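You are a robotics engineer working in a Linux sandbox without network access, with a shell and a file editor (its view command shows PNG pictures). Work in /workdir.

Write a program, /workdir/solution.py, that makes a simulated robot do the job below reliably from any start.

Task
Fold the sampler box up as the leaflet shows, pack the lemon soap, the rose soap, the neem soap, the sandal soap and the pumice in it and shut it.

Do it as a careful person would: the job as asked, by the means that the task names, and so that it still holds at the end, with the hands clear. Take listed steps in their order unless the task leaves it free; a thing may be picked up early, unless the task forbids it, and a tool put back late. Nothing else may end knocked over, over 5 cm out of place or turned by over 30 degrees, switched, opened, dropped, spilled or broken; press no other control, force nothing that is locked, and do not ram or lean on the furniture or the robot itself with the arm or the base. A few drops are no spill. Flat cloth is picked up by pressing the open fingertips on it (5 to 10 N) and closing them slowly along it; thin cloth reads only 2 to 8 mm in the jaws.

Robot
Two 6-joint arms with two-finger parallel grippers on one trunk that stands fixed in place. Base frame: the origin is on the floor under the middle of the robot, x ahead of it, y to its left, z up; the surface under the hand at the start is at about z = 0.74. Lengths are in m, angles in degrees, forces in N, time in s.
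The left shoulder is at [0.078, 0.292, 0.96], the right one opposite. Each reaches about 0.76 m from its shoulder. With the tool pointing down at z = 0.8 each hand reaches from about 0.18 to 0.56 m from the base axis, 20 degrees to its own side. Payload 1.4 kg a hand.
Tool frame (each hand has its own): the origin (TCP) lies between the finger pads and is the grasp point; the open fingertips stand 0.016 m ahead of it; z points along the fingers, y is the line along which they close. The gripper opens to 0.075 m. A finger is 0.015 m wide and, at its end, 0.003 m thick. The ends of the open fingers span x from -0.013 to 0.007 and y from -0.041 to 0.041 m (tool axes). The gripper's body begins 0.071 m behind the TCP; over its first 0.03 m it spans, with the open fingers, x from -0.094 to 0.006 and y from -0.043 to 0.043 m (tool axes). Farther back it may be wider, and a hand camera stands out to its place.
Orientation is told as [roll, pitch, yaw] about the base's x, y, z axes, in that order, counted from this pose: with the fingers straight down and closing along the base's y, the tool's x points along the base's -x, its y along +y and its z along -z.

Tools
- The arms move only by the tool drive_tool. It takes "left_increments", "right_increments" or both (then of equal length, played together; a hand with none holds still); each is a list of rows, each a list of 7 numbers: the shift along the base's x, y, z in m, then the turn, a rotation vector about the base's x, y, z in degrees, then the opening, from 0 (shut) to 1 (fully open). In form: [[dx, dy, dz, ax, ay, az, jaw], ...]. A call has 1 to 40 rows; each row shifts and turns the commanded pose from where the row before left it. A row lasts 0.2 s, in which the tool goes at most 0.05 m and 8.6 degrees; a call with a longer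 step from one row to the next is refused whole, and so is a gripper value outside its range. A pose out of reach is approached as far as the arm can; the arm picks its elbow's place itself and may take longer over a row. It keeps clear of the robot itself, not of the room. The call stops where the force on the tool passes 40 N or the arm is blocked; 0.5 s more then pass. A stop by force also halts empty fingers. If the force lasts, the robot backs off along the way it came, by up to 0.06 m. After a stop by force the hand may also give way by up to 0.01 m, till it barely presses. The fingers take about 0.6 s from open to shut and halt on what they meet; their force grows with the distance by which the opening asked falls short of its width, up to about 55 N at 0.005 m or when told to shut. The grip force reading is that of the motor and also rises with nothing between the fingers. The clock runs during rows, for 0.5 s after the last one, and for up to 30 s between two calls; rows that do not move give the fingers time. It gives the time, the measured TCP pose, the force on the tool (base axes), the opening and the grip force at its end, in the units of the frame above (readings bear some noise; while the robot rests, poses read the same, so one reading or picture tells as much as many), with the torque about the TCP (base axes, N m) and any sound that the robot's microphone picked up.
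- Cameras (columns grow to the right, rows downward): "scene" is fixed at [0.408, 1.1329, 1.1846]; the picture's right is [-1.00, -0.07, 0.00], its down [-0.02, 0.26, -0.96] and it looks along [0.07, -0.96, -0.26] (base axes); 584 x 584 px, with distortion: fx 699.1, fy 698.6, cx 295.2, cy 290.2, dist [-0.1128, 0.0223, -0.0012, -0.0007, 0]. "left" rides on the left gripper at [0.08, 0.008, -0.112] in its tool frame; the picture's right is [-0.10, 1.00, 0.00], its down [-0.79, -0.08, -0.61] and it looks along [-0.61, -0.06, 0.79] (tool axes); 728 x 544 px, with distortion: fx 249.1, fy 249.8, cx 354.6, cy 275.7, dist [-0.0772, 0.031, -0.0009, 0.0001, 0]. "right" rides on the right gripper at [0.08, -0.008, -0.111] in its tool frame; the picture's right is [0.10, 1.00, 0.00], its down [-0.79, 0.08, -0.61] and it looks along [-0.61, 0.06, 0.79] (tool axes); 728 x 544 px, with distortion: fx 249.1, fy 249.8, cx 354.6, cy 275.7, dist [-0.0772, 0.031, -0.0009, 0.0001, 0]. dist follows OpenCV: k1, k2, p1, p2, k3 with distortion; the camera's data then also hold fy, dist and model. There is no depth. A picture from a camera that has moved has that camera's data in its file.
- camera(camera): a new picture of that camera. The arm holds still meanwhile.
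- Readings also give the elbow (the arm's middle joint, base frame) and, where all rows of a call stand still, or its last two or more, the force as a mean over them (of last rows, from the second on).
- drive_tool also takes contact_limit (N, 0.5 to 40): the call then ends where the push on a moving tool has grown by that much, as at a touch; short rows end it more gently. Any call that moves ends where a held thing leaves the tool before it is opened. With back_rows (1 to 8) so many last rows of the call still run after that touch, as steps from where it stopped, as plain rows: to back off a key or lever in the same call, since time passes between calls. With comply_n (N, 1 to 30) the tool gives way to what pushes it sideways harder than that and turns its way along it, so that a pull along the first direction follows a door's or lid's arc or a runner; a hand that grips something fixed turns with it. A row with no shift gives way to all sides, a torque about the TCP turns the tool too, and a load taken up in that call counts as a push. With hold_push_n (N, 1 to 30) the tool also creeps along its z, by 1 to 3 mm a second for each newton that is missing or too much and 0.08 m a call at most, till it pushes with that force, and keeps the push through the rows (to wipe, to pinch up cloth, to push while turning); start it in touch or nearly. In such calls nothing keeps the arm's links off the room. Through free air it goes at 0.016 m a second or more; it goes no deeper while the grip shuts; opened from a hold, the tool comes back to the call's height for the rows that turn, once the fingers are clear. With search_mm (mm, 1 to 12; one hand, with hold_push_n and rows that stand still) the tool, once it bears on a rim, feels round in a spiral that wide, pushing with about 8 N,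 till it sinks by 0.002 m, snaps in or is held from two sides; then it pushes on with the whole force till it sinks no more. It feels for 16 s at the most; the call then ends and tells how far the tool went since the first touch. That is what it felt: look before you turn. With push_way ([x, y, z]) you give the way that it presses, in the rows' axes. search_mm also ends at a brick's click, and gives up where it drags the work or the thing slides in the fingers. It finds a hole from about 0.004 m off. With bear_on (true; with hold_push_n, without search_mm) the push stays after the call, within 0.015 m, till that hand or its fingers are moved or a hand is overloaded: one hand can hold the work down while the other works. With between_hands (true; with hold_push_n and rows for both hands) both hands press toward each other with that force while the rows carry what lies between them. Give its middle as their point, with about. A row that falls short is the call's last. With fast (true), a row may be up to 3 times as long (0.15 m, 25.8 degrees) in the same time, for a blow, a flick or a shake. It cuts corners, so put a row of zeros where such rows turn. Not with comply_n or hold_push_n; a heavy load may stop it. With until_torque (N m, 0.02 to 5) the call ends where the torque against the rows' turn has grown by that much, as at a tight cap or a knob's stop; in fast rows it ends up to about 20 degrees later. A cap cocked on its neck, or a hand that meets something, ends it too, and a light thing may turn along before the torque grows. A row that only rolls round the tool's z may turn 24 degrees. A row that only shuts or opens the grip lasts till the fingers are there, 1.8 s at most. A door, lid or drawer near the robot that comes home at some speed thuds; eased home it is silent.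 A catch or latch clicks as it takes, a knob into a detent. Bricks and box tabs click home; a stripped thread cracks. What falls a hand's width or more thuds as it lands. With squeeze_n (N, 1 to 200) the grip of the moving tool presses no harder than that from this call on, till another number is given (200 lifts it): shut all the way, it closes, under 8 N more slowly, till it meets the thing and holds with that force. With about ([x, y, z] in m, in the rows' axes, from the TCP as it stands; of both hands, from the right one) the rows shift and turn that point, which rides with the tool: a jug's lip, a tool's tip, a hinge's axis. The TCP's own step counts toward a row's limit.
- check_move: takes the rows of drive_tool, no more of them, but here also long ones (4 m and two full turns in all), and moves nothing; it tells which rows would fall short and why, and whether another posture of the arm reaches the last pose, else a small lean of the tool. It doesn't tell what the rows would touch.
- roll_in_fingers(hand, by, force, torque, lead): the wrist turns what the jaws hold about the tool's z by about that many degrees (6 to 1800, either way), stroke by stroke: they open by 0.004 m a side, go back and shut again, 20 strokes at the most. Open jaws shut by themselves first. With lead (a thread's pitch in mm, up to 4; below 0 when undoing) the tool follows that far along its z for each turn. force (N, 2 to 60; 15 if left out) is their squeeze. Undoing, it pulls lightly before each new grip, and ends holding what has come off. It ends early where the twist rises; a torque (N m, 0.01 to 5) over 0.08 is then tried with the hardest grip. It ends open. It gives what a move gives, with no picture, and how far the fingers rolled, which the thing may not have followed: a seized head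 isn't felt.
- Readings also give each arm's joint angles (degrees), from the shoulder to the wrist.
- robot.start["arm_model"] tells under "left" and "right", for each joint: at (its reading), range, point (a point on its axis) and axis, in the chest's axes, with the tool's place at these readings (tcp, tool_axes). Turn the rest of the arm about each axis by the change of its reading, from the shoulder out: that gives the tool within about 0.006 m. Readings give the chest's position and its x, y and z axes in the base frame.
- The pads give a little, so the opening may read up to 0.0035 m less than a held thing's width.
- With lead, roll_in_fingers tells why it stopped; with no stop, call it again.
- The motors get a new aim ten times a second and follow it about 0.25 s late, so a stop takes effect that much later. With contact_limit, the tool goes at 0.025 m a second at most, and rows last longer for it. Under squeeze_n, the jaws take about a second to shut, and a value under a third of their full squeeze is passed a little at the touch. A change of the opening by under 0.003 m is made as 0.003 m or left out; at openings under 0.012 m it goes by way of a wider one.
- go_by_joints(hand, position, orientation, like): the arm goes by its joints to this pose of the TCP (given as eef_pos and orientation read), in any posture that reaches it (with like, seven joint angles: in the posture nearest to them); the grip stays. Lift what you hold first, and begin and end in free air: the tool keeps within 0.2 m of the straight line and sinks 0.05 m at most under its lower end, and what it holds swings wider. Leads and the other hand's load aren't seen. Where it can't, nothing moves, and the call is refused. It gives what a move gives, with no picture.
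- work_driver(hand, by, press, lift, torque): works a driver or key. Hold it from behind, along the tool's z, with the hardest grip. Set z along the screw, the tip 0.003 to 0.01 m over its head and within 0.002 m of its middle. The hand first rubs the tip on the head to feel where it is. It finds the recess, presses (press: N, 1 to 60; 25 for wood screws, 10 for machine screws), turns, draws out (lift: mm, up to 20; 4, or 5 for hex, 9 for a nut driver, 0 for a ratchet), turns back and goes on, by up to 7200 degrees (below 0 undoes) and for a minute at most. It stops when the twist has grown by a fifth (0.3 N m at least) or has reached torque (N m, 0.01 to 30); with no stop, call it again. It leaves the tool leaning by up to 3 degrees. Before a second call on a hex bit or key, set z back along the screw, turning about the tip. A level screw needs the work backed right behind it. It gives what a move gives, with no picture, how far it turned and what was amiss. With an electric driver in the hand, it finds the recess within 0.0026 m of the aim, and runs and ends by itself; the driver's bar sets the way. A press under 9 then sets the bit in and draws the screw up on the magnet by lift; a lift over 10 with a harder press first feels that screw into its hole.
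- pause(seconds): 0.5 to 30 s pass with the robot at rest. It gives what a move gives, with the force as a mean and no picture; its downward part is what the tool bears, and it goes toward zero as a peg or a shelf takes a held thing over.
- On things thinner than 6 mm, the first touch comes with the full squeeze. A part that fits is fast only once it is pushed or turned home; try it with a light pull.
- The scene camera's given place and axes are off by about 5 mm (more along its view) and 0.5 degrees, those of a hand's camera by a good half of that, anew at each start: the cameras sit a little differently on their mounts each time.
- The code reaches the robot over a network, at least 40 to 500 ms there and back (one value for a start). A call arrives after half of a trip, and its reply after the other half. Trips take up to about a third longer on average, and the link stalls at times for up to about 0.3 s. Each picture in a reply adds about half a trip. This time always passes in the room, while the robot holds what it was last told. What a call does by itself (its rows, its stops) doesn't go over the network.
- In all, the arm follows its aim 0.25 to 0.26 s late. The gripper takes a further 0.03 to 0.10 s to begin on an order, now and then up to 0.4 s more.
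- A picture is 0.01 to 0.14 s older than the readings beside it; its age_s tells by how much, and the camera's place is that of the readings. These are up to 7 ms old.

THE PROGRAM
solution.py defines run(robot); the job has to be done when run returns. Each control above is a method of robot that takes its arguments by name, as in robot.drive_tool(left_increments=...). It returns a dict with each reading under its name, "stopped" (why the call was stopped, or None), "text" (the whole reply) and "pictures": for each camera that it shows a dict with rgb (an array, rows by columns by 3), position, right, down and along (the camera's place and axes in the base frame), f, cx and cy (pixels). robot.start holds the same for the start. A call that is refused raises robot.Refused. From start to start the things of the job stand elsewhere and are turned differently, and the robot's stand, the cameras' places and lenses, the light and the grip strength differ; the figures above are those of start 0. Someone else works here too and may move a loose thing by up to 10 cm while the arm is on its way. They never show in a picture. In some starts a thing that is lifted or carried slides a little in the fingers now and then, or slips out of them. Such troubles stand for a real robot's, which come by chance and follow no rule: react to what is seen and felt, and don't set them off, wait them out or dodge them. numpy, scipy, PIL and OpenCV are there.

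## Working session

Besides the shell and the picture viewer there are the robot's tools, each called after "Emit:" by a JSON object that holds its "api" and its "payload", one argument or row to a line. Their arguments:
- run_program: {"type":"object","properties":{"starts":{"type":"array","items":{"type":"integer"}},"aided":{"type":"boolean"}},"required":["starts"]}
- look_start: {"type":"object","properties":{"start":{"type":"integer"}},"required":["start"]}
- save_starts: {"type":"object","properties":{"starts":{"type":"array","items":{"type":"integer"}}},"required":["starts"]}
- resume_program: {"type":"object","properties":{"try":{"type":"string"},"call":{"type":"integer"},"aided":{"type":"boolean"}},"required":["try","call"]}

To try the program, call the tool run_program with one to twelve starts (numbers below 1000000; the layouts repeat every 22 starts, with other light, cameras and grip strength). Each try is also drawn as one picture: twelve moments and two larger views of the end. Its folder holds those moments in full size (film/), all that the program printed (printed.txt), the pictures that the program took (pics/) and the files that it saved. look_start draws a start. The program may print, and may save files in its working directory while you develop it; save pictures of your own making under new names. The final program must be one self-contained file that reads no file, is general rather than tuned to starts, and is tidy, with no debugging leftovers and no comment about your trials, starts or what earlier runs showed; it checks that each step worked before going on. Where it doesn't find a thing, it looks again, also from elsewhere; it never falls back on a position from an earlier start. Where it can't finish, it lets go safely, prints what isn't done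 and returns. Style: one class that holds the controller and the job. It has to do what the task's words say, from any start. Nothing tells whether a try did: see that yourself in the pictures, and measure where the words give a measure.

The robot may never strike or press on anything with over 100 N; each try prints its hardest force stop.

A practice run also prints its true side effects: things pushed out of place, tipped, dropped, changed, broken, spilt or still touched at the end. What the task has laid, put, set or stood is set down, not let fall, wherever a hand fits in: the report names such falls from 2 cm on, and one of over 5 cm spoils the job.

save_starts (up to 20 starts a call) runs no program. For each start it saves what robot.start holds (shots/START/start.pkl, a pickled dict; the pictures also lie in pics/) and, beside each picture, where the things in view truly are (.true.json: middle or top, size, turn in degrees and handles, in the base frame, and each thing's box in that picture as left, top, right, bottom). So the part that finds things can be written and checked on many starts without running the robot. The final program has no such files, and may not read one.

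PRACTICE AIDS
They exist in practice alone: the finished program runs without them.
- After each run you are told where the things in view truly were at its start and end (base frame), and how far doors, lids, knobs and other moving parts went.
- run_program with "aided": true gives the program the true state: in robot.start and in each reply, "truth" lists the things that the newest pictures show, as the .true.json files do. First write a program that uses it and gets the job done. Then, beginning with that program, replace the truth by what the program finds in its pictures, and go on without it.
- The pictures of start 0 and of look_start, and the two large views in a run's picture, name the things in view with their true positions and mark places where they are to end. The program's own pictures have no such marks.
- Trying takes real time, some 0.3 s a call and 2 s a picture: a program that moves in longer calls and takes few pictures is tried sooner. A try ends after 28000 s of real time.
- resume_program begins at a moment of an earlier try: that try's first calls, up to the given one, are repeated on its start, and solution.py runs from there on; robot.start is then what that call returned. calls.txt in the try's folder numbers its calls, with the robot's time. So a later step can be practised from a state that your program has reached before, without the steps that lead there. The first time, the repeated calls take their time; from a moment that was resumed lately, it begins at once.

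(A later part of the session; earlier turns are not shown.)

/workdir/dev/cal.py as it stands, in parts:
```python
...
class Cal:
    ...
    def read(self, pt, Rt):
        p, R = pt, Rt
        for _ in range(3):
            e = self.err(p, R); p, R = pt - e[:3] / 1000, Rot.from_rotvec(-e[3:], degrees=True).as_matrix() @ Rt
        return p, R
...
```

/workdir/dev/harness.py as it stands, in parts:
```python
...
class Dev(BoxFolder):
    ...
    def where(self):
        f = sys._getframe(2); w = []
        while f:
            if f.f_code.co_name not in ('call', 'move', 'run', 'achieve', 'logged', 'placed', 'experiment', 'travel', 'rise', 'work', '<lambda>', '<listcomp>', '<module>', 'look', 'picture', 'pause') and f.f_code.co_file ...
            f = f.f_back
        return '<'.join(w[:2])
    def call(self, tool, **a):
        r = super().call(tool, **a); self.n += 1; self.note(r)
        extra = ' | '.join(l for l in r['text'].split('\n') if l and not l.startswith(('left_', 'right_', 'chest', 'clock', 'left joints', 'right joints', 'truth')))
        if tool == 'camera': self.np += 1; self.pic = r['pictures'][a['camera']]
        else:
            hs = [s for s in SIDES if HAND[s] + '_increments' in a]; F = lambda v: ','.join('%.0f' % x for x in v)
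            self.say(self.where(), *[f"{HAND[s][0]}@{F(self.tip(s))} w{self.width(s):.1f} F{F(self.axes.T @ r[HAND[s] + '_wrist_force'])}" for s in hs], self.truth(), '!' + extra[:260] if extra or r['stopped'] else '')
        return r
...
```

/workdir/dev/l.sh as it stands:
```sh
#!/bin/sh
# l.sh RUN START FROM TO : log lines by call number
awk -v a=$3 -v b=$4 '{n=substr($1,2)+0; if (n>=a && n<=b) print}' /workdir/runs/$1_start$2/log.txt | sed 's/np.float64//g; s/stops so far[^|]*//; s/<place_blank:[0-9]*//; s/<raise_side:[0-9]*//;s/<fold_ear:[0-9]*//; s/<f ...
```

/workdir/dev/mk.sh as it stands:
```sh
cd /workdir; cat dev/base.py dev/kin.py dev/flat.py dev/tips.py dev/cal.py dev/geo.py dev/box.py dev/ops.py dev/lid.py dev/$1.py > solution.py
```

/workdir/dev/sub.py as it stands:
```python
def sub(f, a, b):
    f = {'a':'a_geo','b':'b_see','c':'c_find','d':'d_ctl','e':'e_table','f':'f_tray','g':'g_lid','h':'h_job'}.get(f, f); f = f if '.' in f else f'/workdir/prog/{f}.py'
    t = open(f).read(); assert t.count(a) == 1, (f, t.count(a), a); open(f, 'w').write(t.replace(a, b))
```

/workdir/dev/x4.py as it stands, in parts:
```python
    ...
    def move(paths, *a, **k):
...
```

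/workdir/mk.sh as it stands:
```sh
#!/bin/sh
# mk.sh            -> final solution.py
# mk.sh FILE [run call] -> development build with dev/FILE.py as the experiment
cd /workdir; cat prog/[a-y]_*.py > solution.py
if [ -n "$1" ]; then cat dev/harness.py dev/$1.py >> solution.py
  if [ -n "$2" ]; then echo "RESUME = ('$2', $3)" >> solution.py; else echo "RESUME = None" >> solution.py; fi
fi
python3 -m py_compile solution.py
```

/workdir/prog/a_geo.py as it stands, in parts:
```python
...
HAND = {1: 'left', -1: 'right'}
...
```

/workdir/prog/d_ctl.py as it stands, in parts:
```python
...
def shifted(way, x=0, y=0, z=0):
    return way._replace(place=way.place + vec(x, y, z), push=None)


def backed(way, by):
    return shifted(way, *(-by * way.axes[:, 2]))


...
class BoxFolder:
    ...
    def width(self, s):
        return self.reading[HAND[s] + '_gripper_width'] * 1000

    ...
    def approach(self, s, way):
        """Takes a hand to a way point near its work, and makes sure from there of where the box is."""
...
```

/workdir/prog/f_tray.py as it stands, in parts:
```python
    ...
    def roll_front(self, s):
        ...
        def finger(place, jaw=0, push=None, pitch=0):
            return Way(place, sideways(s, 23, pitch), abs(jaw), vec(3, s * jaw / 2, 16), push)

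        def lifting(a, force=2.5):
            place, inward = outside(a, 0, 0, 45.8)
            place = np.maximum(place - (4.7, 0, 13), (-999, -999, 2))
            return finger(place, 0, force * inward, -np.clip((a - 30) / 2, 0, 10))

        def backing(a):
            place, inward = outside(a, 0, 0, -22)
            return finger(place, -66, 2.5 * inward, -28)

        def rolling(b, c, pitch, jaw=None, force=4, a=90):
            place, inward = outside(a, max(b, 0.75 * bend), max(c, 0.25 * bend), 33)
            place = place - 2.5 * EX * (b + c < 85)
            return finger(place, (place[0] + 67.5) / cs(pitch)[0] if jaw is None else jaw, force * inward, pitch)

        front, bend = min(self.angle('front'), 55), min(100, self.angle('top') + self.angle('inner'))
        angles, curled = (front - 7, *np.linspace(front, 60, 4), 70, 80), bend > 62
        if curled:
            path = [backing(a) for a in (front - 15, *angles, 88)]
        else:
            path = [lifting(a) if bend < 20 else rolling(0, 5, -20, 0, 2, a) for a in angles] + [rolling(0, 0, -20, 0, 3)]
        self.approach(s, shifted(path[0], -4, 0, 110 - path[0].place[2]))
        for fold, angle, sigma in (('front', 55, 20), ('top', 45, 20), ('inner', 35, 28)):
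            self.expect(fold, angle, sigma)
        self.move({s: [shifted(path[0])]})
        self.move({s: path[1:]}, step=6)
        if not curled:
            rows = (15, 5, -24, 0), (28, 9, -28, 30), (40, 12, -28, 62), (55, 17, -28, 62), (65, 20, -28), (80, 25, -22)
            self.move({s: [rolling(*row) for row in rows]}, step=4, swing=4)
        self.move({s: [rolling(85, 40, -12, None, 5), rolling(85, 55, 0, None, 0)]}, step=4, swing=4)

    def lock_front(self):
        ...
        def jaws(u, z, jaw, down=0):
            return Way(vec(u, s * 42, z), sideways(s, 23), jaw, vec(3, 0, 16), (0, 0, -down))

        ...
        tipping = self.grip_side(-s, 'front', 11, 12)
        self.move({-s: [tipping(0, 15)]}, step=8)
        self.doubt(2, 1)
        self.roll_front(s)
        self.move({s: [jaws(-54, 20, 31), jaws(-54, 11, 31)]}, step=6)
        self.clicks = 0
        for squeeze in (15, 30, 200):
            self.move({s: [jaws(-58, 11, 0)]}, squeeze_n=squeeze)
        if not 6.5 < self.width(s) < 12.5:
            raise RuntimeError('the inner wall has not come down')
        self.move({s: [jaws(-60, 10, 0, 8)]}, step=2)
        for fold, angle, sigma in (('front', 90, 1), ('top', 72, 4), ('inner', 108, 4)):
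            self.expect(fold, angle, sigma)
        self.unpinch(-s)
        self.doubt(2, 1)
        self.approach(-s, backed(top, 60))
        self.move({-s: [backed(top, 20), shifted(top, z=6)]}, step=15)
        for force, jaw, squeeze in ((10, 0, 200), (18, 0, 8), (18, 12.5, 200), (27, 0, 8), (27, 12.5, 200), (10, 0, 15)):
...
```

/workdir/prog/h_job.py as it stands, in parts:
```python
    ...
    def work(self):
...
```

```bash
cd /workdir && W=175 X='park\|inspect:4\|approach:2' dev/l.sh 101 25 195 246
```

```text
#195 inspect:5<crease_front:10 LOOK left ok 302/313 s6 0.3s [403,-51,0 e-3,+0,-0.1] F20 sl90 fl89 bl93 sr92(95) fr90 br85
#195 ===== lock the front wall [403,-51,0 e-3,+0,-0.1] F20 sl90 fl89 bl93 sr92(95) fr90 br85
#199 approach:4<grip_side:4 LOOK right ok 197/225 s15 0.1s [403,-51,0 e-5,-0,-0.3] F20 sl90 fl89 bl93 sr92 fr90 br85
#200 grip_side:5<lock_front:7 r@14,-80,24 w34.5 F-1,-0,1 [403,-51,0] F20 sl90 fl89 bl93 sr92 fr90 br85 
#201 pinch:1<grip_side:6 r@13,-81,23 w2.0 F-1,-0,0 [405,-50,-1] F20 sl90 fl89 bl93 sr91 fr90 br85 
#202 grip_side:10<lock_front:7 r@13,-79,23 w2.0 F1,2,1 [405,-51,-1] F20 sl90 fl89 bl93 sr91 fr90 br85 
#203 lock_front:8 r@15,-79,20 w2.0 F4,1,12 [405,-51,-1] F20 sl90 fl89 bl93 sr91 fr90 br85 
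#206 approach:4<roll_front:29 LOOK left ok 180/205 s4 0.2s [405,-51,-1 e-6,-2,+0.2] F20 sl90~ fl89 bl93 sr91(95) fr90 br85
#207 roll_front:32<lock_front:10 l@-171,39,11 w0.0 F-1,-0,1 [405,-51,-1] F14 fl89 bl93 sr91 fr90 br85 
#208 roll_front:33<lock_front:10 l@-66,41,93 w0.0 F-1,0,0 [405,-51,-1] F85 T7 I6 sl90 fl89 sr91 fr90 br85 
#209 roll_front:36<lock_front:10 l@-49,41,37 w44.7 F-0,2,2 [407,-51,-2] F88 T95 I11 sl90 fl90 sr91 fr90 br85 
#210 roll_front:37<lock_front:10 l@-49,40,30 w31.5 F-1,1,4 [406,-51,-2] F88 T98 I36 sl90 fl90 bl93 sr91 fr90 br85 
#211 lock_front:11 l@-50,36,17 w31.0 F-1,1,4 [406,-51,-2] F88 T97 I51 sl90 fl90 bl93 sr91 fr90 br85 
#212 lock_front:14 l@-54,36,15 w22.5 F-1,0,2 [406,-51,-2] F89 T96 I63 sl90 fl90 bl93 sr91 fr90 br85 
#213 lock_front:14 l@-53,37,15 w20.5 F-1,-1,5 [406,-51,-2] F90 T88 I74 sl90 fl90 sr91 fr90 br85 
#214 lock_front:14 l@-54,37,15 w18.0 F-3,-0,6 [406,-51,-2] F90 T80 I86 sl90 fl90 sr91 fr90 br85 
#214 TROUBLE RuntimeError('the inner wall has not come down')
#215 unpinch:3<let_go:10 l@-58,63,65 w30.0 F1,-1,1 [407,-50,-2] F59 T60 I45 sl90 fl89 sr90 fr90 br85 
#216 unpinch:3<let_go:10 r@37,-74,72 w25.0 F-2,-1,-1 [407,-49,-2] F57 T60 I45 sl90 fl89 sr92 fr90 br77 
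#220 inspect:5 LOOK right ok 227/253 s7 0.3s [409,-48,-3 e-3,-0,+0.3] F51(47) T56(45?) I42(35?) sl90 fl89 bl93 sr92 fr90 br77(87)
#223 inspect:5 LOOK left ok 238/270 s7 0.1s [409,-48,-3 e-4,-1,+0.4] F51(48) T56(45?) I42(35?) sl90 fl89 bl93 sr92 fr90 br77(87)
#226 inspect:5 LOOK right ok 168/187 s4 0.4s [409,-48,-3 e-4,-1,+0.3] F51 T56(45?) I42(35?) sl90 fl89 bl93 sr92 fr90 br77(87)
#229 inspect:5 LOOK left ok 179/213 s2 0.5s [409,-48,-3 e-4,-1,+0.4] F51 T56(45?) I42(35?) sl90 fl89 bl93 sr92 fr90 br77(86)
#229 ===== lock the front wall [409,-48,-3 e-4,-1,+0.4] F51 T56(45?) I42(35?) sl90 fl89 bl93 sr92 fr90 br77(86)
#233 approach:4<grip_side:4 LOOK right ok 154/188 s3 0.2s [409,-48,-3 e-4,-1,+0.4] F51 T56(45?) I42(35?) sl90~ fl89 bl93 sr92 fr90 br77(86)
#234 grip_side:5<lock_front:7 r@11,-80,24 w34.5 F0,1,0 [409,-48,-3] F51 T56 I42 fl89 bl93 sr92 fr90 br77 
#235 pinch:1<grip_side:6 r@11,-80,22 w2.0 F-2,-1,-0 [410,-47,-3] F51 T56 I42 fl89 bl93 sr91 fr90 br77 
#236 grip_side:10<lock_front:7 r@13,-79,23 w2.0 F2,1,2 [404,-50,-1] F51 T56 I42 fl89 bl93 sr90 fr90 br77 
#237 lock_front:8 r@14,-79,20 w2.0 F-4,-1,13 [404,-51,-1] F51 T56 I42 fl89 bl93 sr91 fr90 br77 
#239 approach:4<roll_front:29 LOOK left ok 200/209 s5 0.1s [404,-51,-1 e-2,-1,+0.5] F51 T56(45?) I42(35?) sl90~ fl89 bl93 sr91(94) fr90 br77(86)
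#240 roll_front:32<lock_front:10 l@-80,39,31 w66.3 F-6,-1,3 [409,-53,-3] F7 T74 I42 sl90 fl89 sr91 fr90 br77 
#241 roll_front:33<lock_front:10 l@-65,41,42 w66.8 F-10,3,7 [412,-55,-5] F23 T88 I41 sl90 fl89 sr92 fr90 br77 
#242 roll_front:37<lock_front:10 l@-69,41,33 w34.0 F-2,3,10 [413,-55,-5] F24 T98 I29 sl91 fl86 sr92 fr90 br77 
#243 lock_front:11 l@-71,41,25 w34.5 F-4,6,30 [413,-55,-5] F18 T115 I12 sl91 fl85 sr92 fr90 br77 
#244 lock_front:14 l@-73,40,24 w35.5 F-3,4,25 [413,-55,-5] F15 T117 I12 sl91 fl84 sr92 fr90 br77 
#245 lock_front:14 l@-73,40,24 w35.2 F-2,6,26 [413,-55,-5] F14 T118 I11 sl91 fl84 sr92 fr90 br77 
#246 lock_front:14 l@-71,38,22 w24.5 F0,4,22 [412,-55,-4] T143 I-7 sl92 fl80 sr92 fr90 br77 
#246 TROUBLE RuntimeError('the inner wall has not come down')
```

```bash
cd /workdir && for s in 10 12; do grep -n "roll_front\|lock_front" runs/101_start$s/log.txt | grep -v "park\|approach:2" | cut -d' ' -f3- | cut -c1-150 | head -14; done
```

```text
grip_side:5<lock_front:7 l@9,81,23 w34.5 F-0,0,1 [402,22,0] F21 sl90 fl87 bl89 sr88 fr87 br89 
grip_side:10<lock_front:7 l@9,80,23 w2.1 F-1,0,1 [403,22,0] F21 sl90 fl87 bl89 sr88 fr87 br89 
lock_front:8 l@11,81,21 w2.1 F-3,1,12 [403,22,0] F21 sl90 fl87 bl89 sr88 fr87 br89 
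approach:4<roll_front:29 LOOK right ok 171/202 s9 0.1s [404,23,0 e-6,+1,-0.1] F21 sl90 fl87 bl89 sr88~ fr87 br89
roll_front:32<lock_front:10 r@-169,-40,17 w0.0 F-0,1,1 [404,23,0] F18 sl90 fl87 bl89 fr87 br89 
roll_front:33<lock_front:10 r@-64,-40,91 w0.0 F-2,1,-0 [404,23,0] F85 T7 I6 sl90 fl89 bl89 sr88 fr89 
roll_front:36<lock_front:10 r@-47,-37,37 w44.7 F0,1,3 [405,22,1] F90 T93 I11 sl90 fl90 bl89 sr90 fr90 
roll_front:37<lock_front:10 r@-48,-36,30 w32.1 F-2,-0,2 [405,22,1] F89 T96 I39 sl90 fl90 bl89 sr90 fr90 br89 
lock_front:11 r@-50,-34,16 w30.3 F-0,-1,5 [405,22,1] F90 T98 I52 sl90 fl90 bl89 sr90 fr90 br89 
lock_front:14 r@-53,-34,14 w23.4 F-0,-1,3 [405,22,1] F89 T96 I64 sl90 fl90 bl89 sr90 fr90 br89 
lock_front:14 r@-54,-35,14 w15.9 F-1,1,4 [405,22,1] F90 T73 I97 sl90 fl90 bl89 sr90 fr90 
lock_front:14 r@-58,-36,14 w8.7 F-2,-3,3 [405,22,1] F90 T69 I111 sl90 fl90 bl89 sr90 fr90 
lock_front:17 r@-60,-35,13 w8.7 F-1,-1,10 [405,22,1] F90 T70 I111 sl90 fl90 bl89 sr90 fr90 
unpinch:3<lock_front:20 l@22,80,73 w32.1 F-1,-0,-0 [405,22,1] F90 T70 I110 sl90 fl90 bl89 sr90 fr90 br89 
grip_side:5<lock_front:7 r@10,-79,23 w34.3 F-1,-0,0 [397,-45,0] F21 sl90 fl90 bl92 sr91 fr90 br92 
grip_side:10<lock_front:7 r@10,-79,23 w2.1 F0,0,2 [397,-43,0] F21 sl90 fl90 bl92 sr91 fr90 br92 
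lock_front:8 r@11,-80,21 w2.1 F3,2,14 [397,-43,0] F21 sl90 fl90 bl92 sr90 fr90 br92 
approach:4<roll_front:29 LOOK left ok 185/216 s4 0.2s [397,-43,0 e+0,+0,-0.2] F21 sl90~ fl90 bl92 sr90(94) fr90 br92
roll_front:32<lock_front:10 l@-171,39,13 w0.0 F-0,-1,1 [397,-43,0] F19 fl90 bl92 sr90 fr90 br92 
roll_front:33<lock_front:10 l@-66,39,92 w0.0 F-1,-1,-1 [397,-43,0] F85 T7 I6 sl90 fl90 sr90 fr90 br92 
roll_front:36<lock_front:10 l@-48,38,37 w44.8 F1,-1,3 [398,-43,-1] F90 T93 I11 sl90 fl90 bl92 sr90 fr90 br92 
roll_front:37<lock_front:10 l@-49,37,31 w31.8 F-1,2,3 [398,-43,-1] F89 T98 I35 sl90 fl90 bl92 sr90 fr90 br92 
lock_front:11 l@-51,35,16 w31.1 F0,0,4 [398,-43,-1] F90 T98 I50 sl90 fl90 bl92 sr90 fr90 br92 
lock_front:14 l@-55,35,15 w22.7 F1,0,2 [398,-43,-1] F89 T96 I63 sl90 fl90 bl92 sr90 fr90 br92 
lock_front:14 l@-56,37,15 w15.4 F-1,-2,5 [398,-43,-1] F90 T73 I97 sl90 fl90 sr90 fr90 br92 
lock_front:14 l@-60,37,14 w8.4 F-0,-1,4 [398,-43,-1] F90 T70 I110 sl90 fl90 sr90 fr90 br92 
lock_front:17 l@-61,37,13 w8.4 F-3,3,12 [398,-43,-1] F90 T71 I109 sl90 fl90 sr90 fr90 br92 
unpinch:3<lock_front:20 r@21,-81,72 w32.2 F3,1,-1 [398,-43,-1] F90 T71 I109 sl90 fl90 bl92 sr90 fr90 br92 
```

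```bash
cd /workdir && python3 - <<'E'
exec(open('/workdir/dev/sub.py').read())
sub('f',"""        if not 6.5 < self.width(s) < 12.5:
""","""        # Tabs that stick on the base are freed by a lift.
        for lift in (2, 6, 10):
            if self.width(s) > 12.5:
                self.move({s: [jaws(-58, 14, 0, -lift)]}, step=2)
        if not 6.5 < self.width(s) < 12.5:
""")
sub('f',"""            path = [backing(a) for a in (front - 15, *angles, 88)]
        else:
            path = [lifting(a) if bend < 20 else rolling(0, 5, -20, 0, 2, a) for a in angles] + [rolling(0, 0, -20, 0, 3)]
        self.approach(s, shifted(path[0], -4, 0, 110 - path[0].place[2]))
""","""            path = [backing(a) for a in (front - 17, *angles, 88)]
        else:
            path = [lifting(a) if bend < 20 else rolling(0, 5, -20, 0, 2, a) for a in angles]
            path.append(rolling(0, 0, -20, 0, 3))
        self.approach(s, backed(path[0], 75) if curled else shifted(path[0], -4, 0, 110 - path[0].place[2]))
""")
sub('f',"return finger(place, -66, 2.5 * inward, -28)","return finger(place, -74, 2.5 * inward, -28)")
t=open('/workdir/dev/harness.py').read()
t=t.replace("""w{self.width(s):.1f} F""","""w{self.width(s):.1f}{(' g%.0f' % r[HAND[s] + '_grip_force']) * (r[HAND[s] + '_grip_force'] > 4)} F""")
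open('/workdir/dev/harness.py','w').write(t)
E
cat > dev/x5.py <<'E'
def experiment(D):
    D.work()
experiment.stop = 'fold the lid'
experiment.tries = 2
E
sh mk.sh x5 101_start25 195 && echo ok; W=175 X='park\|inspect:4\|approach:2' dev/l.sh 101 21 128 142
```

```text
ok
#129 inspect:5 LOOK right ok 292/323 s3 0.2s [390,-36,-2 e+4,-2,+0.1] sl88 fl-18 bl-18 sr90 fr-26 br-26
#129 ===== fold a left ear in [390,-36,-2 e+4,-2,+0.1] sl88 fl-18 bl-18 sr90 fr-26 br-26
#132 approach:4<hold_down:4 LOOK right ok 281/284 s5 0.1s [390,-36,-2 e+4,-3,-0.2] sl88 fl-18 bl-18~ sr90 fr-26 br-26
#133 hold_down:5 r@-66,-41,7 w0.0 F-0,-0,0 [390,-36,-2] sl88 fl-18 sr90 fr-26 br-26 
#134 hold_down:11 r@-68,-43,3 w0.0 F-2,-3,22 [390,-36,-2] sl88 fl-18 sr90 fr-26 br-26 
#137 approach:4 LOOK left ok 185/186 s1 0.1s [390,-36,-2 e+4,-2,-0.1] sl88 fl-18 bl-18 sr90 fr-26 br-26~
#138 fold_ear:25 l@58,109,16 w0.0 F-1,0,1 [390,-36,-2] sl88 bl-18 sr90 fr-26 
#139 fold_ear:26 l@45,76,32 w48.4 F2,-1,-0 [391,-35,-2] sl79 fl-18 bl128 sr90 fr-26 
#140 fold_ear:27 l@38,68,33 w29.5 F-2,1,-1 [394,-37,-3] sl90 fl-18 bl146 sr90 fr-26 !| stopped in row 4 (right hand): the force on the tool passed its limit at 40 N (the readi
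#140 TROUBLE RuntimeError('stopped in row 4 (right hand): the force on the tool passed its limit at 40 N (the readings are from after the stop); the commanded pose is now the 
#141 unpinch:3<let_go:10 l@36,66,85 w41.2 F-0,0,-0 [393,-36,-3] sl83 fl-18 bl78 sr90 fr-26 !
#142 unpinch:3<let_go:10 r@-64,-71,50 w12.1 F-0,-0,-1 [393,-37,-3] sl83 fl-18 bl77 sr89 fr-26 !
```

Emit:
{"api": "resume_program", "payload": {
  "try": "101_start25",
  "call": 195,
  "aided": true
}}

```text
start 25: the program ran to its end; ended at 477 s after 34 calls; force stops 0; side effects: none; picture: runs/102_start25/film.png
truly, at the start (base frame, m): sampler box middle [0.401, -0.044, 0.741], turned -90.0 degrees; lemon soap middle [0.463, 0.152, 0.749], turned -16.0 degrees; sampler box inside top [0.403, -0.044, 0.743], turned -90.0 degrees; rose soap middle [0.42, -0.282, 0.749], turned 156.0 degrees; neem soap middle [0.366, 0.163, 0.749], turned -94.0 degrees; sandal soap middle [0.687, -0.238, 0.749], turned 126.0 degrees; pumice middle [0.628, 0.173, 0.749], turned -98.0 degrees; sampler box left front ear middle [0.31, 0.061, 0.741], turned to -0.0 degrees (shut 90.0, open 0.0); sampler box left side middle [0.401, 0.062, 0.741], turned to -0.0 degrees (shut 90.0, open 0.0); sampler box front wall middle [0.312, -0.045, 0.741], turned to -0.0 degrees (shut 90.0, open 0.0); sampler box wall top middle [0.284, -0.045, 0.741], turned to -0.0 degrees (shut 90.0, open 0.0); sampler box inner wall middle [0.257, -0.045, 0.741], turned to -0.0 degrees (shut 90.0, open 0.0); sampler box left back ear middle [0.489, 0.062, 0.741], turned to 0.0 degrees (shut 90.0, open 0.0); red tray middle [0.402, -0.53, 0.754], turned -90.0 degrees; sampler box back wall middle [0.49, -0.044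, 0.741], turned to -0.0 degrees (shut 90.0, open 0.0); sampler box left lid wing middle [0.577, 0.052, 0.741], turned to 0.0 degrees (shut 90.0, open 0.0)
truly, at the end (base frame, m): sampler box middle [0.407, -0.05, 0.742], turned -92.0 degrees; lemon soap middle [0.463, 0.152, 0.749], turned -16.0 degrees; sampler box inside top [0.409, -0.051, 0.743], turned -92.0 degrees; rose soap middle [0.42, -0.282, 0.749], turned 156.0 degrees; neem soap middle [0.366, 0.163, 0.749], turned -94.0 degrees; sandal soap middle [0.6, -0.279, 0.749], turned 126.0 degrees; pumice middle [0.628, 0.173, 0.749], turned -98.0 degrees; sampler box wall top middle [0.346, -0.049, 0.791], turned to 81.4 degrees (shut 90.0, open 0.0); sampler box left side middle [0.409, 0.031, 0.766], turned to 90.2 degrees (shut 90.0, open 0.0); sampler box left back ear middle [0.469, 0.002, 0.766], turned to 92.6 degrees (shut 90.0, open 0.0); sampler box inner wall middle [0.349, -0.049, 0.767], turned to 97.7 degrees (shut 90.0, open 0.0); sampler box front wall middle [0.342, -0.049, 0.766], turned to 89.5 degrees (shut 90.0, open 0.0); sampler box right back ear middle [0.47, -0.106, 0.766], turned to 83.0 degrees (shut 90.0, open 0.0); sampler box right side middle [0.405, -0.132, 0.766], turned to 90.5 degrees (shut 90.0, open 0.0); sampler box back wall middle [0.496, -0.053, 0.742], turned to -0.0 degrees (shut 90.0, open 0.0); sampler box lid middle [0.58, -0.056, 0.742], turned to -0.0 degrees (shut 90.0, open 0.0)
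truly, parts that move: sampler box left front ear turns from 90 (shut) to 0 (open) degrees: -0 at the start, -47.6 to 152.7 on the way, 89.6 at the end; sampler box left side turns from 90 (shut) to 0 (open) degrees: -0 at the start, -0 to 151.6 on the way, 90.2 at the end; sampler box front wall turns from 90 (shut) to 0 (open) degrees: -0 at the start, -0.1 to 90.2 on the way, 89.5 at the end; sampler box wall top turns from 90 (shut) to 0 (open) degrees: -0 at the start, -0.8 to 97.6 on the way, 81.4 at the end; sampler box inner wall turns from 90 (shut) to 0 (open) degrees: -0 at the start, -0.6 to 110.8 on the way, 97.7 at the end; sampler box left back ear turns from 90 (shut) to 0 (open) degrees: 0 at the start, -47.5 to 157.4 on the way, 92.6 at the end; sampler box back wall turns from 90 (shut) to 0 (open) degrees: -0 at the start, -0.9 to 2.9 on the way, -0 at the end; sampler box left lid wing turns from 90 (shut) to 0 (open) degrees: 0 at the start, 0 to 0.2 on the way, 0.2 at the end
```

```bash
cd /workdir && W=165 X='park\|inspect:4\|approach:2' dev/l.sh 102 25 208 246; echo; grep -h "fold_ear:2[679] \|hold_down:11" runs/101_start{21,10,12}/log.txt | grep -B1 -A2 "fold_ear:26 .@[0-9]" | grep -v "^--" | cut -d' ' -f3- | cut -c1-120 | head -32
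```

```text
#208 roll_front:34<lock_front:10 l@-66,41,93 w0.0 g42 F-0,-0,1 [405,-51,-1] F85 T7 I6 sl90 fl89 sr90 fr90 br85 
#209 roll_front:37<lock_front:10 l@-49,40,37 w44.7 F-1,-0,3 [406,-50,-2] F89 T94 I11 sl90 fl90 sr90 fr90 br85 
#210 roll_front:38<lock_front:10 l@-49,39,30 w31.5 F-2,1,3 [406,-51,-2] F88 T98 I37 sl90 fl90 bl93 sr90 fr90 br85 
#211 lock_front:11 l@-50,36,17 w31.0 F-0,-0,5 [406,-51,-2] F88 T97 I51 sl90 fl90 bl93 sr90 fr90 br85 
#212 lock_front:14 l@-54,36,16 w22.5 g12 F1,-1,3 [406,-51,-2] F89 T96 I63 sl90 fl90 sr90 fr90 br85 
#213 lock_front:14 l@-55,37,15 w18.0 g26 F-3,-1,1 [406,-51,-2] F90 T80 I86 sl90 fl90 sr90 fr90 br85 
#214 lock_front:14 l@-58,37,15 w8.5 g55 F-1,-0,6 [407,-51,-2] F90 T69 I111 sl90 fl90 sr90 fr90 br85 
#215 lock_front:21 l@-60,38,14 w8.5 g55 F3,-3,13 [407,-51,-2] F90 T69 I111 sl90 fl90 sr90 fr90 br85 
#216 unpinch:3<lock_front:24 r@37,-75,73 w32.0 F-2,-0,-0 [407,-51,-2] F90 T70 I110 sl90 fl90 bl93 sr90 fr90 br83 
#219 approach:4<lock_front:26 LOOK right ok 118/119 s3 0.1s [407,-51,-2 e-5,-1,+0.6] F90 T70 I110 sl90 fl90 bl93 sr90(95) fr90 br83(87)
#220 lock_front:27 r@-58,-54,60 w0.0 g42 F-0,0,-0 [407,-50,-2] F90 T70 I110 sl90 fl90 bl93 sr90 fr90 br83 
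#221 lock_front:30 r@-56,-58,52 w0.0 g41 F-1,-2,11 [407,-50,-1] F90 T70 I110 sl90 fl90 bl93 sr90 fr90 br83 
#222 lock_front:31 l@-62,37,15 w8.5 g55 F-2,-0,7 [407,-50,-1] F90 T70 I110 sl90 fl90 bl93 sr90 fr90 br83 
#223 lock_front:30 r@-55,-58,52 w0.0 g42 F1,-2,19 [407,-50,-1] F90 T70 I110 sl90 fl90 bl93 sr90 fr90 br83 
#224 lock_front:31 l@-62,37,14 w9.2 g11 F-1,-1,8 [407,-50,-1] F90 T82 I99 sl90 fl90 bl93 sr90 fr90 br83 !heard: click, click
#225 lock_front:37 l@-62,36,15 w8.5 g55 F0,-0,4 r@-50,-91,122 w0.0 g42 F0,-0,-1 [407,-50,-2] 
#226 lock_front:38 l@-60,40,91 w29.5 F1,-1,-2 [407,-50,-2] 
#229 inspect:5<lock_front:40 LOOK left ok 283/293 s8 0.1s [407,-50,-2 e-5,-1,+0.7]
#229 END [407,-50,-2 e-5,-1,+0.7]

hold_down:11<fold_ear:20 r@-68,-43,3 w0.0 F-2,-3,22 [390,-36,-2] sl88 fl-18 sr90 fr-26 br-26 
fold_ear:26 l@45,76,32 w48.4 F2,-1,-0 [391,-35,-2] sl79 fl-18 bl128 sr90 fr-26 
fold_ear:27 l@38,68,33 w29.5 F-2,1,-1 [394,-37,-3] sl90 fl-18 bl146 sr90 fr-26 !stops so far: 1, the hardest at 40 N | s
hold_down:11<fold_ear:20 r@-61,-44,3 w0.0 F-2,-5,27 [384,-35,-1] sl83 fl-18 sr90 fr-26 br-26 !stops so far: 1, the harde
fold_ear:26 l@42,77,32 w47.4 F-1,1,1 [384,-35,-1] sl81 fl-18 bl131 sr90 fr-26 !stops so far: 1, the hardest at 40 N
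fold_ear:27 l@30,70,33 w28.8 F3,-0,0 [384,-35,-1] sl87 fl-18 bl147 sr90 fr-26 !stops so far: 1, the hardest at 40 N
fold_ear:29 l@29,72,33 w24.2 F0,1,-0 [385,-35,-1] sl88 fl-18 bl153 sr90 fr-26 !stops so far: 1, the hardest at 40 N
hold_down:11<fold_ear:20 l@-63,42,3 w0.0 F-0,3,20 [385,-34,-1] sl88 fl-18 bl89 sr90 fr-26 !stops so far: 1, the hardest 
fold_ear:26 r@44,-78,30 w48.0 F3,-0,-0 [385,-34,-1] sl88 fl-18 bl89 sr80 br131 !stops so far: 1, the hardest at 40 N
fold_ear:27 r@30,-71,29 w28.5 F2,0,-1 [385,-35,-1] sl88 fl-18 sr90 fr-25 br149 !stops so far: 1, the hardest at 40 N
fold_ear:29 r@30,-73,30 w22.6 F-0,-1,-1 [385,-35,-1] sl88 fl-18 sr92 fr-25 br155 !stops so far: 1, the hardest at 40 N
hold_down:11<fold_ear:20 r@-95,-43,3 w0.0 F-1,-5,25 [362,18,-1] sl90 fl-34 sr92 fr-31 br-30 
fold_ear:26 l@49,76,32 w53.1 F2,-1,-0 [362,18,-1] sl82 fl-34 bl123 sr92 fr-31 
fold_ear:26 l@44,75,32 w48.0 F1,0,-1 [362,18,-1] sl82 fl-34 bl130 sr92 fr-31 
fold_ear:27 l@32,69,32 w28.8 F1,1,0 [362,18,-1] sl92 fl-34 bl147 sr92 fr-31 
fold_ear:29 l@31,72,32 w23.4 F2,-1,0 [362,18,-1] sl92 fl-34 bl154 sr91 fr-31 
hold_down:11<fold_ear:20 l@-98,40,4 w0.0 F-1,6,28 [362,18,-1] sl92 fl-34 bl89 sr91 fr-31 
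fold_ear:26 r@45,-75,30 w48.6 F2,2,-0 [362,18,-1] sl92 fl-34 bl89 sr81 br128 
fold_ear:27 r@33,-70,31 w29.1 F3,1,1 [362,18,-1] sl92 fl-34 sr90 fr-31 br146 
fold_ear:29 r@31,-73,30 w23.1 F2,1,-0 [362,18,-1] sl92 fl-34 sr90 fr-31 br154 
hold_down:11<fold_ear:20 r@-96,-42,5 w0.0 F-1,-4,25 [378,-48,-3] sl91 fl-30 sr91 fr-30 br-30 
fold_ear:26 l@44,76,32 w47.9 F3,-2,-0 [378,-48,-3] sl81 fl-30 bl130 sr91 fr-30 
fold_ear:27 l@31,70,32 w29.0 F2,-1,-1 [378,-48,-3] sl90 fl-30 bl147 sr91 fr-30 
fold_ear:29 l@30,73,32 w22.0 F1,-0,0 [378,-48,-3] sl92 fl-30 bl156 sr91 fr-30 
hold_down:11<fold_ear:20 l@-97,43,4 w0.0 F-1,4,20 [378,-47,-3] sl91 fl-30 bl92 sr91 fr-30 
fold_ear:26 r@43,-76,32 w48.3 F2,-0,0 [378,-48,-3] sl91 fl-30 sr81 fr-30 br131 
fold_ear:27 r@29,-69,32 w28.7 F-0,-1,-0 [378,-48,-3] sl91 fl-30 sr91 fr-30 br148 
fold_ear:29 r@29,-71,32 w22.7 F1,0,-0 [378,-48,-3] sl91 fl-30 sr94 fr-30 br156 
```

```bash
cd /workdir && cat > dev/x5.py <<'E'
def experiment(D):
    real = D.move
    def move(paths, *a, **k):
        if k.get('squeeze_n') == 200 and D.where().startswith('lock_front:14') : k['squeeze_n'] = 30
        real(paths, *a, **k)
    D.where0 = D.where
    def move(paths, *a, **k):
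        f = sys._getframe(1)
        if k.get('squeeze_n') == 200 and f.f_code.co_name == 'lock_front' and f.f_locals.get('squeeze') == 200 and 'force' not in f.f_locals: k['squeeze_n'] = 30
        real(paths, *a, **k)
    D.move = move
    D.work()
experiment.stop = 'fold the lid'
experiment.tries = 2
E
sh mk.sh x5 101_start25 195 && echo ok
```

```text
ok
```

Emit:
{"api": "resume_program", "payload": {
  "try": "101_start25",
  "call": 195,
  "aided": true
}}

```text
start 25: the program ran to its end; ended at 478 s after 35 calls; force stops 0; side effects: none; picture: runs/103_start25/film.png
truly, at the start (base frame, m): sampler box middle [0.401, -0.044, 0.741], turned -90.0 degrees; lemon soap middle [0.463, 0.152, 0.749], turned -16.0 degrees; sampler box inside top [0.403, -0.044, 0.743], turned -90.0 degrees; rose soap middle [0.42, -0.282, 0.749], turned 156.0 degrees; neem soap middle [0.366, 0.163, 0.749], turned -94.0 degrees; sandal soap middle [0.687, -0.238, 0.749], turned 126.0 degrees; pumice middle [0.628, 0.173, 0.749], turned -98.0 degrees; sampler box left front ear middle [0.31, 0.061, 0.741], turned to -0.0 degrees (shut 90.0, open 0.0); sampler box left side middle [0.401, 0.062, 0.741], turned to -0.0 degrees (shut 90.0, open 0.0); sampler box front wall middle [0.312, -0.045, 0.741], turned to -0.0 degrees (shut 90.0, open 0.0); sampler box wall top middle [0.284, -0.045, 0.741], turned to -0.0 degrees (shut 90.0, open 0.0); sampler box inner wall middle [0.257, -0.045, 0.741], turned to -0.0 degrees (shut 90.0, open 0.0); sampler box left back ear middle [0.489, 0.062, 0.741], turned to 0.0 degrees (shut 90.0, open 0.0); red tray middle [0.402, -0.53, 0.754], turned -90.0 degrees; sampler box back wall middle [0.49, -0.044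, 0.741], turned to -0.0 degrees (shut 90.0, open 0.0); sampler box left lid wing middle [0.577, 0.052, 0.741], turned to 0.0 degrees (shut 90.0, open 0.0)
truly, at the end (base frame, m): sampler box middle [0.407, -0.049, 0.742], turned -92.0 degrees; lemon soap middle [0.463, 0.152, 0.749], turned -16.0 degrees; sampler box inside top [0.409, -0.049, 0.743], turned -92.0 degrees; rose soap middle [0.42, -0.282, 0.749], turned 156.0 degrees; neem soap middle [0.366, 0.163, 0.749], turned -94.0 degrees; sandal soap middle [0.6, -0.279, 0.749], turned 126.0 degrees; pumice middle [0.628, 0.173, 0.749], turned -98.0 degrees; sampler box wall top middle [0.346, -0.046, 0.791], turned to 81.3 degrees (shut 90.0, open 0.0); sampler box left side middle [0.41, 0.033, 0.766], turned to 90.0 degrees (shut 90.0, open 0.0); sampler box inner wall middle [0.35, -0.047, 0.767], turned to 97.8 degrees (shut 90.0, open 0.0); sampler box left back ear middle [0.469, 0.003, 0.766], turned to 92.6 degrees (shut 90.0, open 0.0); sampler box front wall middle [0.343, -0.046, 0.766], turned to 89.5 degrees (shut 90.0, open 0.0); sampler box right back ear middle [0.472, -0.105, 0.766], turned to 78.9 degrees (shut 90.0, open 0.0); sampler box right side middle [0.405, -0.13, 0.766], turned to 90.8 degrees (shut 90.0, open 0.0); sampler box back wall middle [0.497, -0.052, 0.742], turned to -0.0 degrees (shut 90.0, open 0.0); sampler box lid middle [0.581, -0.055, 0.741], turned to 0.0 degrees (shut 90.0, open 0.0)
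truly, parts that move: sampler box left front ear turns from 90 (shut) to 0 (open) degrees: -0 at the start, -0 to 89.8 on the way, 89.6 at the end; sampler box left side turns from 90 (shut) to 0 (open) degrees: -0 at the start, -0 to 90 on the way, 90 at the end; sampler box front wall turns from 90 (shut) to 0 (open) degrees: -0 at the start, -0 to 90.2 on the way, 89.5 at the end; sampler box wall top turns from 90 (shut) to 0 (open) degrees: -0 at the start, -0.8 to 97.7 on the way, 81.3 at the end; sampler box inner wall turns from 90 (shut) to 0 (open) degrees: -0 at the start, -0.5 to 109.3 on the way, 97.8 at the end; sampler box left back ear turns from 90 (shut) to 0 (open) degrees: 0 at the start, 0 to 92.7 on the way, 92.6 at the end; sampler box back wall turns from 90 (shut) to 0 (open) degrees: -0 at the start, -0.4 to 0.2 on the way, -0 at the end; sampler box left lid wing turns from 90 (shut) to 0 (open) degrees: 0 at the start, 0 to 0 on the way, 0 at the end
```

```bash
cd /workdir && W=165 X='park\|inspect:4\|approach:2' dev/l.sh 103 25 211 280
```

```text
#211 lock_front:11 l@-49,35,17 w30.2 F0,0,6 [406,-49,-2] F89 T98 I51 sl90 fl90 bl93 sr90 fr90 br85 
#212 lock_front:14 l@-54,35,15 w22.7 g13 F-0,-0,1 [406,-49,-2] F89 T96 I64 sl90 fl90 sr90 fr90 br85 
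#213 lock_front:14 l@-53,36,15 w19.5 g23 F-1,-1,6 [406,-49,-2] F90 T84 I79 sl90 fl90 sr90 fr90 br85 
#214 lock_front:14 l@-54,37,15 w15.2 g25 F-3,1,2 [406,-49,-2] F90 T74 I96 sl90 fl90 sr90 fr90 br85 
#215 lock_front:18 l@-57,37,17 w8.8 g27 F2,-3,-2 [406,-49,-2] F90 T71 I109 sl90 fl90 sr91 fr90 br85 
#216 lock_front:21 l@-59,37,14 w8.8 g27 F-0,-0,8 [406,-49,-2] F90 T71 I109 sl90 fl90 sr90 fr90 br85 
#217 unpinch:3<lock_front:24 r@40,-74,72 w32.0 F-0,-1,-1 [406,-49,-2] F90 T72 I108 sl90 fl90 bl93 sr91 fr90 br79 
#220 approach:4<lock_front:26 LOOK right ok 116/118 s5 0.1s [406,-49,-2 e-4,-2,+0.6] F90 T72 I108 sl90 fl90 bl93 sr91(95) fr90 br79~(87)
#221 lock_front:27 r@-58,-53,60 w0.0 g42 F-0,-1,1 [406,-49,-2] F90 T72 I108 sl90 fl90 bl93 sr91 fr90 br79 
#222 lock_front:30 r@-58,-57,53 w0.0 g42 F1,-2,12 [406,-49,-1] F90 T72 I108 sl90 fl90 bl93 sr91 fr90 br79 
#223 lock_front:31 l@-62,36,14 w8.5 g55 F0,-1,6 [406,-49,-1] F90 T73 I108 sl90 fl90 bl93 sr91 fr90 br79 
#224 lock_front:30 r@-57,-57,52 w0.0 g42 F-1,-2,16 [406,-49,-1] F90 T73 I108 sl90 fl90 bl93 sr91 fr90 br79 
#225 lock_front:31 l@-62,36,13 w9.2 g10 F0,-1,5 [406,-49,-1] F90 T81 I99 sl90 fl90 bl93 sr91 fr90 br79 !heard: click, click
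#226 lock_front:37 l@-60,36,15 w8.5 g55 F-0,1,1 r@-50,-93,122 w0.0 g42 F-0,0,-0 [407,-49,-2] 
#227 lock_front:38 l@-61,40,90 w29.5 F-0,0,-1 [407,-49,-2] 
#230 inspect:5<lock_front:40 LOOK left ok 280/289 s7 0.1s [407,-49,-2 e-5,+0,+0.4]
#230 END [407,-49,-2 e-5,+0,+0.4]
```

```bash
cd /workdir && grep -h "===== lock the front" runs/{093,097,101}_start*/log.txt | grep -v "T[0-9]" | sed 's/.*wall//' | cut -c1-100; grep -h "unpinch:3<lock_front" runs/{093,097,101}_start*/log.txt | sed 's/.*front:..//' | cut -c1-100;  W=165 X='park\|inspect:4\|approach:2' dev/l.sh 101 25 182 193
```

```text
 [400,55,0 e-3,-10,-0.9] F21 sl90 fl92 bl91 sr90 fr87 br89
 [401,-94,0 e-4,-2,+0.2] F21 sl91 fl88 bl91 sr90 fr88 br92
 [418,-33,-1 e+5,-2,+0.5] F21 sl88 fl87 bl89 sr90 fr85 br89
 [400,-1,0 e-2,-5,+0.1] F22 sl90 fl87 bl89 sr90(95) fr88 br92
 [394,51,0 e+5,+0,-0.1] F22 sl90 fl86 bl90 sr90 fr86 br89
 [405,-69,0 e-4,-5,+0.2] F21 sl90 fl89 bl89 sr91 fr86 br89
 [380,-63,0 e+2,+9,+0.4] F21(25) sl88 fl90 bl90 sr91 fr89 br91
 [385,-76,0 e-0,+2,+0.5] F20 B2 sl88 fl89 bl92 sr90(93) fr89 br90
 [415,-32,0 e+5,-2,-0.1] F21 sl88 fl91 bl89 sr90 fr88 br89
 [405,-48,0 e-3,-4,-0.3] F21 sl90 fl88(92) bl90 sr90 fr90 br89
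 [390,-38,0 e-5,+4,-0.1] F21(27) sl91 fl89 bl91 sr90 fr92 br90
 [393,-59,-1 e+4,+8,+1.2] F21 sl88 fl88 bl92 sr90 fr90 br92
 [402,31,-1 e-8,+4,+0.5] F21 sl91 fl88 bl92 sr88 fr89 br89
 [400,30,0 e+2,+2,+0.4] F21 sl91 fl88 bl92 sr90 fr90 br91
 [402,22,0 e-4,+1,+0.1] F21 sl90 fl87 bl89 sr88 fr87 br89
 [397,-45,0 e+0,+2,+0.1] F21 sl90 fl90 bl92 sr91(95) fr90 br92
 [398,-69,-1 e+6,+6,+0.4] F20 sl89 fl90 bl92 sr90(94) fr91 br90
 [399,51,0 e-1,+4,+0.3] F22 sl90 fl88 bl92 sr90 fr87 br92
 [419,-33,0 e+5,-2,+0.1] F19 sl88 fl88 bl89 sr91(94) fr86 br91
 [407,-48,0 e-11,-1,-0.1] F21 sl91 fl87 bl93 sr92 fr89 br87
 [403,-51,0 e-3,+0,-0.1] F20 sl90 fl89 bl93 sr92(95) fr90 br85
 [389,-33,-1 e-6,+3,+0.6] F21 sl88 fl87 bl89 sr91 fr87 br92
 l@25,84,71 w32.0 F-3,1,-1 [404,57,1] F90 T70 I110 sl90 fl90 bl91 sr90 fr90 br89 
 r@21,-83,75 w32.0 F-1,-0,-1 [403,-93,-1] F90 T70 I110 sl91 fl90 bl91 sr90 fr90 br92 
 r@26,-79,72 w32.2 F-1,-1,-1 [416,-34,-1] F90 T72 I108 sl88 fl90 bl89 sr91 fr90 br89 
 r@17,-83,78 w32.1 F-2,-0,-0 [402,-2,-1] F90 T70 I110 sl90 fl90 bl89 sr91 fr90 br92 
 l@23,79,72 w32.1 F-1,-0,-1 [397,49,1] F90 T71 I109 sl90 fl90 bl90 sr90 fr90 br89 
 r@23,-79,73 w31.9 F0,0,-1 [405,-69,0] F90 T71 I109 sl90 fl90 bl89 sr91 fr90 br89 
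 r@27,-80,76 w32.2 F2,1,-1 [381,-62,-1] F90 T72 I109 sl90 fl90 bl90 sr90 fr90 br91 
 r@24,-84,77 w32.0 F-1,0,-1 [386,-76,-1] F90 T72 I108 sl90 fl90 bl92 sr90 fr90 br90 
 r@28,-77,73 w32.1 F3,1,-0 [404,-47,-1] F90 T70 I110 sl90 fl90 bl89 sr90 fr90 br89 
 r@23,-78,71 w32.1 F-2,-1,-0 [396,-58,-1] F90 T72 I109 sl90 fl90 bl92 sr90 fr90 br92 
 l@19,83,75 w31.9 F-3,-0,-0 [406,30,0] F90 T70 I110 sl90 fl90 bl92 sr90 fr90 br89 
 l@19,75,74 w32.2 F-2,1,-1 [399,29,1 t1] F90 T71 I109 sl90 fl90 bl92 sr90 fr90 br91 
 l@22,80,73 w32.1 F-1,-0,-0 [405,22,1] F90 T70 I110 sl90 fl90 bl89 sr90 fr90 br89 
 r@21,-81,72 w32.2 F3,1,-1 [398,-43,-1] F90 T71 I109 sl90 fl90 bl92 sr90 fr90 br92 
 r@28,-75,75 w32.0 F3,1,-1 [397,-67,-2] F90 T70 I110 sl90 fl90 bl92 sr90 fr90 br90 
 l@31,81,75 w32.0 F-1,0,-0 [400,50,1] F90 T70 I110 sl90 fl90 bl92 sr90 fr90 br91 
 r@29,-81,68 w32.2 F4,1,-0 [417,-35,-1] F90 T71 I109 sl89 fl90 bl89 sr91 fr90 br80 !stops so far: 1,
 r@24,-74,68 w31.9 F-1,-2,0 [413,-49,-2] F90 T70 I110 sl90 fl90 bl92 sr91 fr90 br87 
 r@28,-73,76 w32.0 F3,1,0 [390,-30,-2] F90 T76 I104 sl89 fl90 bl89 sr90 fr90 br92 
#184 approach:4<grip_side:4 LOOK right ok 243/256 s15 0.1s [370,-52,0 e-6,-2,-0.5] sl90 fl90 bl93 sr89 fr91 br93
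#185 grip_side:5<crease_front:3 r@3,-80,24 w34.3 F-1,-1,1 [370,-52,0] sl90 fl90 bl93 sr89 fr91 br93 
#186 pinch:1<grip_side:6 r@3,-79,24 w2.0 F2,1,2 [370,-50,-1] sl90 fl90 bl93 sr90 fr91 br93 
#187 grip_side:10<crease_front:3 r@-3,-79,27 w2.0 F-4,-0,2 [400,-51,-1 t2] B2 sl90 fl90 bl93 sr91 fr91 br93 
#188 crease_front:5 r@-32,-80,63 w2.0 F0,-1,14 [384,-51,-1 t41] F42 fl89 bl93 sr90 fr90 br93 
#189 crease_front:6 [384,-51,-1 t41] F41 fl89 bl93 sr90 fr90 br93 
#190 crease_front:7 r@2,-79,26 w2.0 F-1,0,15 [403,-51,-1 t3] F20 B3 sl90 fl89 bl93 sr91 fr90 br93 
#191 unpinch:3<crease_front:8 r@29,-77,78 w32.0 F3,2,0 [403,-51,0] F20 sl90 fl89 bl93 sr92 fr90 br85 
```

```bash
cd /workdir && cat > dev/x5.py <<'E'
def experiment(D):
    real = D.move; once = []
    def move(paths, *a, **k):
        f = sys._getframe(1)
        if k.get('squeeze_n') == 200 and f.f_code.co_name == 'lock_front' and not once: once.append(1); raise RuntimeError('test')
        real(paths, *a, **k)
    D.move = move
    D.work()
experiment.stop = 'fold the lid'
experiment.tries = 2
E
sh mk.sh x5 101_start25 195 && echo ok
```

```text
ok
```

Emit:
{"api": "resume_program", "payload": {
  "try": "101_start25",
  "call": 195,
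  "aided": true
}}

```text
start 25: the program ran to its end; ended at 536 s after 67 calls; force stops 0; side effects: none; picture: runs/104_start25/film.png
truly, at the start (base frame, m): sampler box middle [0.401, -0.044, 0.741], turned -90.0 degrees; lemon soap middle [0.463, 0.152, 0.749], turned -16.0 degrees; sampler box inside top [0.403, -0.044, 0.743], turned -90.0 degrees; rose soap middle [0.42, -0.282, 0.749], turned 156.0 degrees; neem soap middle [0.366, 0.163, 0.749], turned -94.0 degrees; sandal soap middle [0.687, -0.238, 0.749], turned 126.0 degrees; pumice middle [0.628, 0.173, 0.749], turned -98.0 degrees; sampler box left front ear middle [0.31, 0.061, 0.741], turned to -0.0 degrees (shut 90.0, open 0.0); sampler box left side middle [0.401, 0.062, 0.741], turned to -0.0 degrees (shut 90.0, open 0.0); sampler box front wall middle [0.312, -0.045, 0.741], turned to -0.0 degrees (shut 90.0, open 0.0); sampler box wall top middle [0.284, -0.045, 0.741], turned to -0.0 degrees (shut 90.0, open 0.0); sampler box inner wall middle [0.257, -0.045, 0.741], turned to -0.0 degrees (shut 90.0, open 0.0); sampler box left back ear middle [0.489, 0.062, 0.741], turned to 0.0 degrees (shut 90.0, open 0.0); red tray middle [0.402, -0.53, 0.754], turned -90.0 degrees; sampler box back wall middle [0.49, -0.044, 0.741], turned to -0.0 degrees (shut 90.0, open 0.0); sampler box left lid wing middle [0.577, 0.052, 0.741], turned to 0.0 degrees (shut 90.0, open 0.0)
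truly, at the end (base frame, m): sampler box middle [0.405, -0.051, 0.742], turned -92.0 degrees; lemon soap middle [0.463, 0.152, 0.749], turned -16.0 degrees; sampler box inside top [0.407, -0.051, 0.743], turned -92.0 degrees; rose soap middle [0.42, -0.282, 0.749], turned 156.0 degrees; neem soap middle [0.366, 0.163, 0.749], turned -94.0 degrees; sandal soap middle [0.6, -0.279, 0.749], turned 126.0 degrees; pumice middle [0.628, 0.173, 0.749], turned -98.0 degrees; red tray middle [0.402, -0.53, 0.754], turned -90.0 degrees; sampler box right side middle [0.403, -0.132, 0.766], turned to 91.9 degrees (shut 90.0, open 0.0); sampler box left side middle [0.408, 0.03, 0.766], turned to 90.2 degrees (shut 90.0, open 0.0); sampler box left front ear middle [0.345, 0.003, 0.766], turned to 89.1 degrees (shut 90.0, open 0.0); sampler box right front ear middle [0.343, -0.1, 0.765], turned to 91.0 degrees (shut 90.0, open 0.0); sampler box inner wall middle [0.328, -0.049, 0.801], turned to 56.7 degrees (shut 90.0, open 0.0); sampler box wall top middle [0.309, -0.048, 0.783], turned to 35.0 degrees (shut 90.0, open 0.0); sampler box front wall middle [0.325, -0.048, 0.76], turned to 50.2 degrees (shut 90.0, open 0.0); sampler box right back ear middle [0.471, -0.107, 0.765], turned to 77.8 degrees (shut 90.0, open 0.0)
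truly, parts that move: sampler box left front ear turns from 90 (shut) to 0 (open) degrees: -0 at the start, -0 to 90.1 on the way, 89.1 at the end; sampler box left side turns from 90 (shut) to 0 (open) degrees: -0 at the start, -0 to 90.3 on the way, 90.2 at the end; sampler box front wall turns from 90 (shut) to 0 (open) degrees: -0 at the start, -0 to 89.5 on the way, 50.2 at the end; sampler box wall top turns from 90 (shut) to 0 (open) degrees: -0 at the start, -0.5 to 97.5 on the way, 35 at the end; sampler box inner wall turns from 90 (shut) to 0 (open) degrees: -0 at the start, -0.3 to 101.8 on the way, 56.7 at the end; sampler box left back ear turns from 90 (shut) to 0 (open) degrees: 0 at the start, 0 to 92.7 on the way, 92.6 at the end; sampler box back wall turns from 90 (shut) to 0 (open) degrees: -0 at the start, -0 to 0.2 on the way, -0 at the end; sampler box left lid wing turns from 90 (shut) to 0 (open) degrees: 0 at the start, 0 to 0 on the way, 0 at the end
Trouble while trying to lock the front wall: test
Trouble while trying to lock the front wall: the inner wall has not come down
Not done: I could not lock the front wall, nor what comes after that.
```

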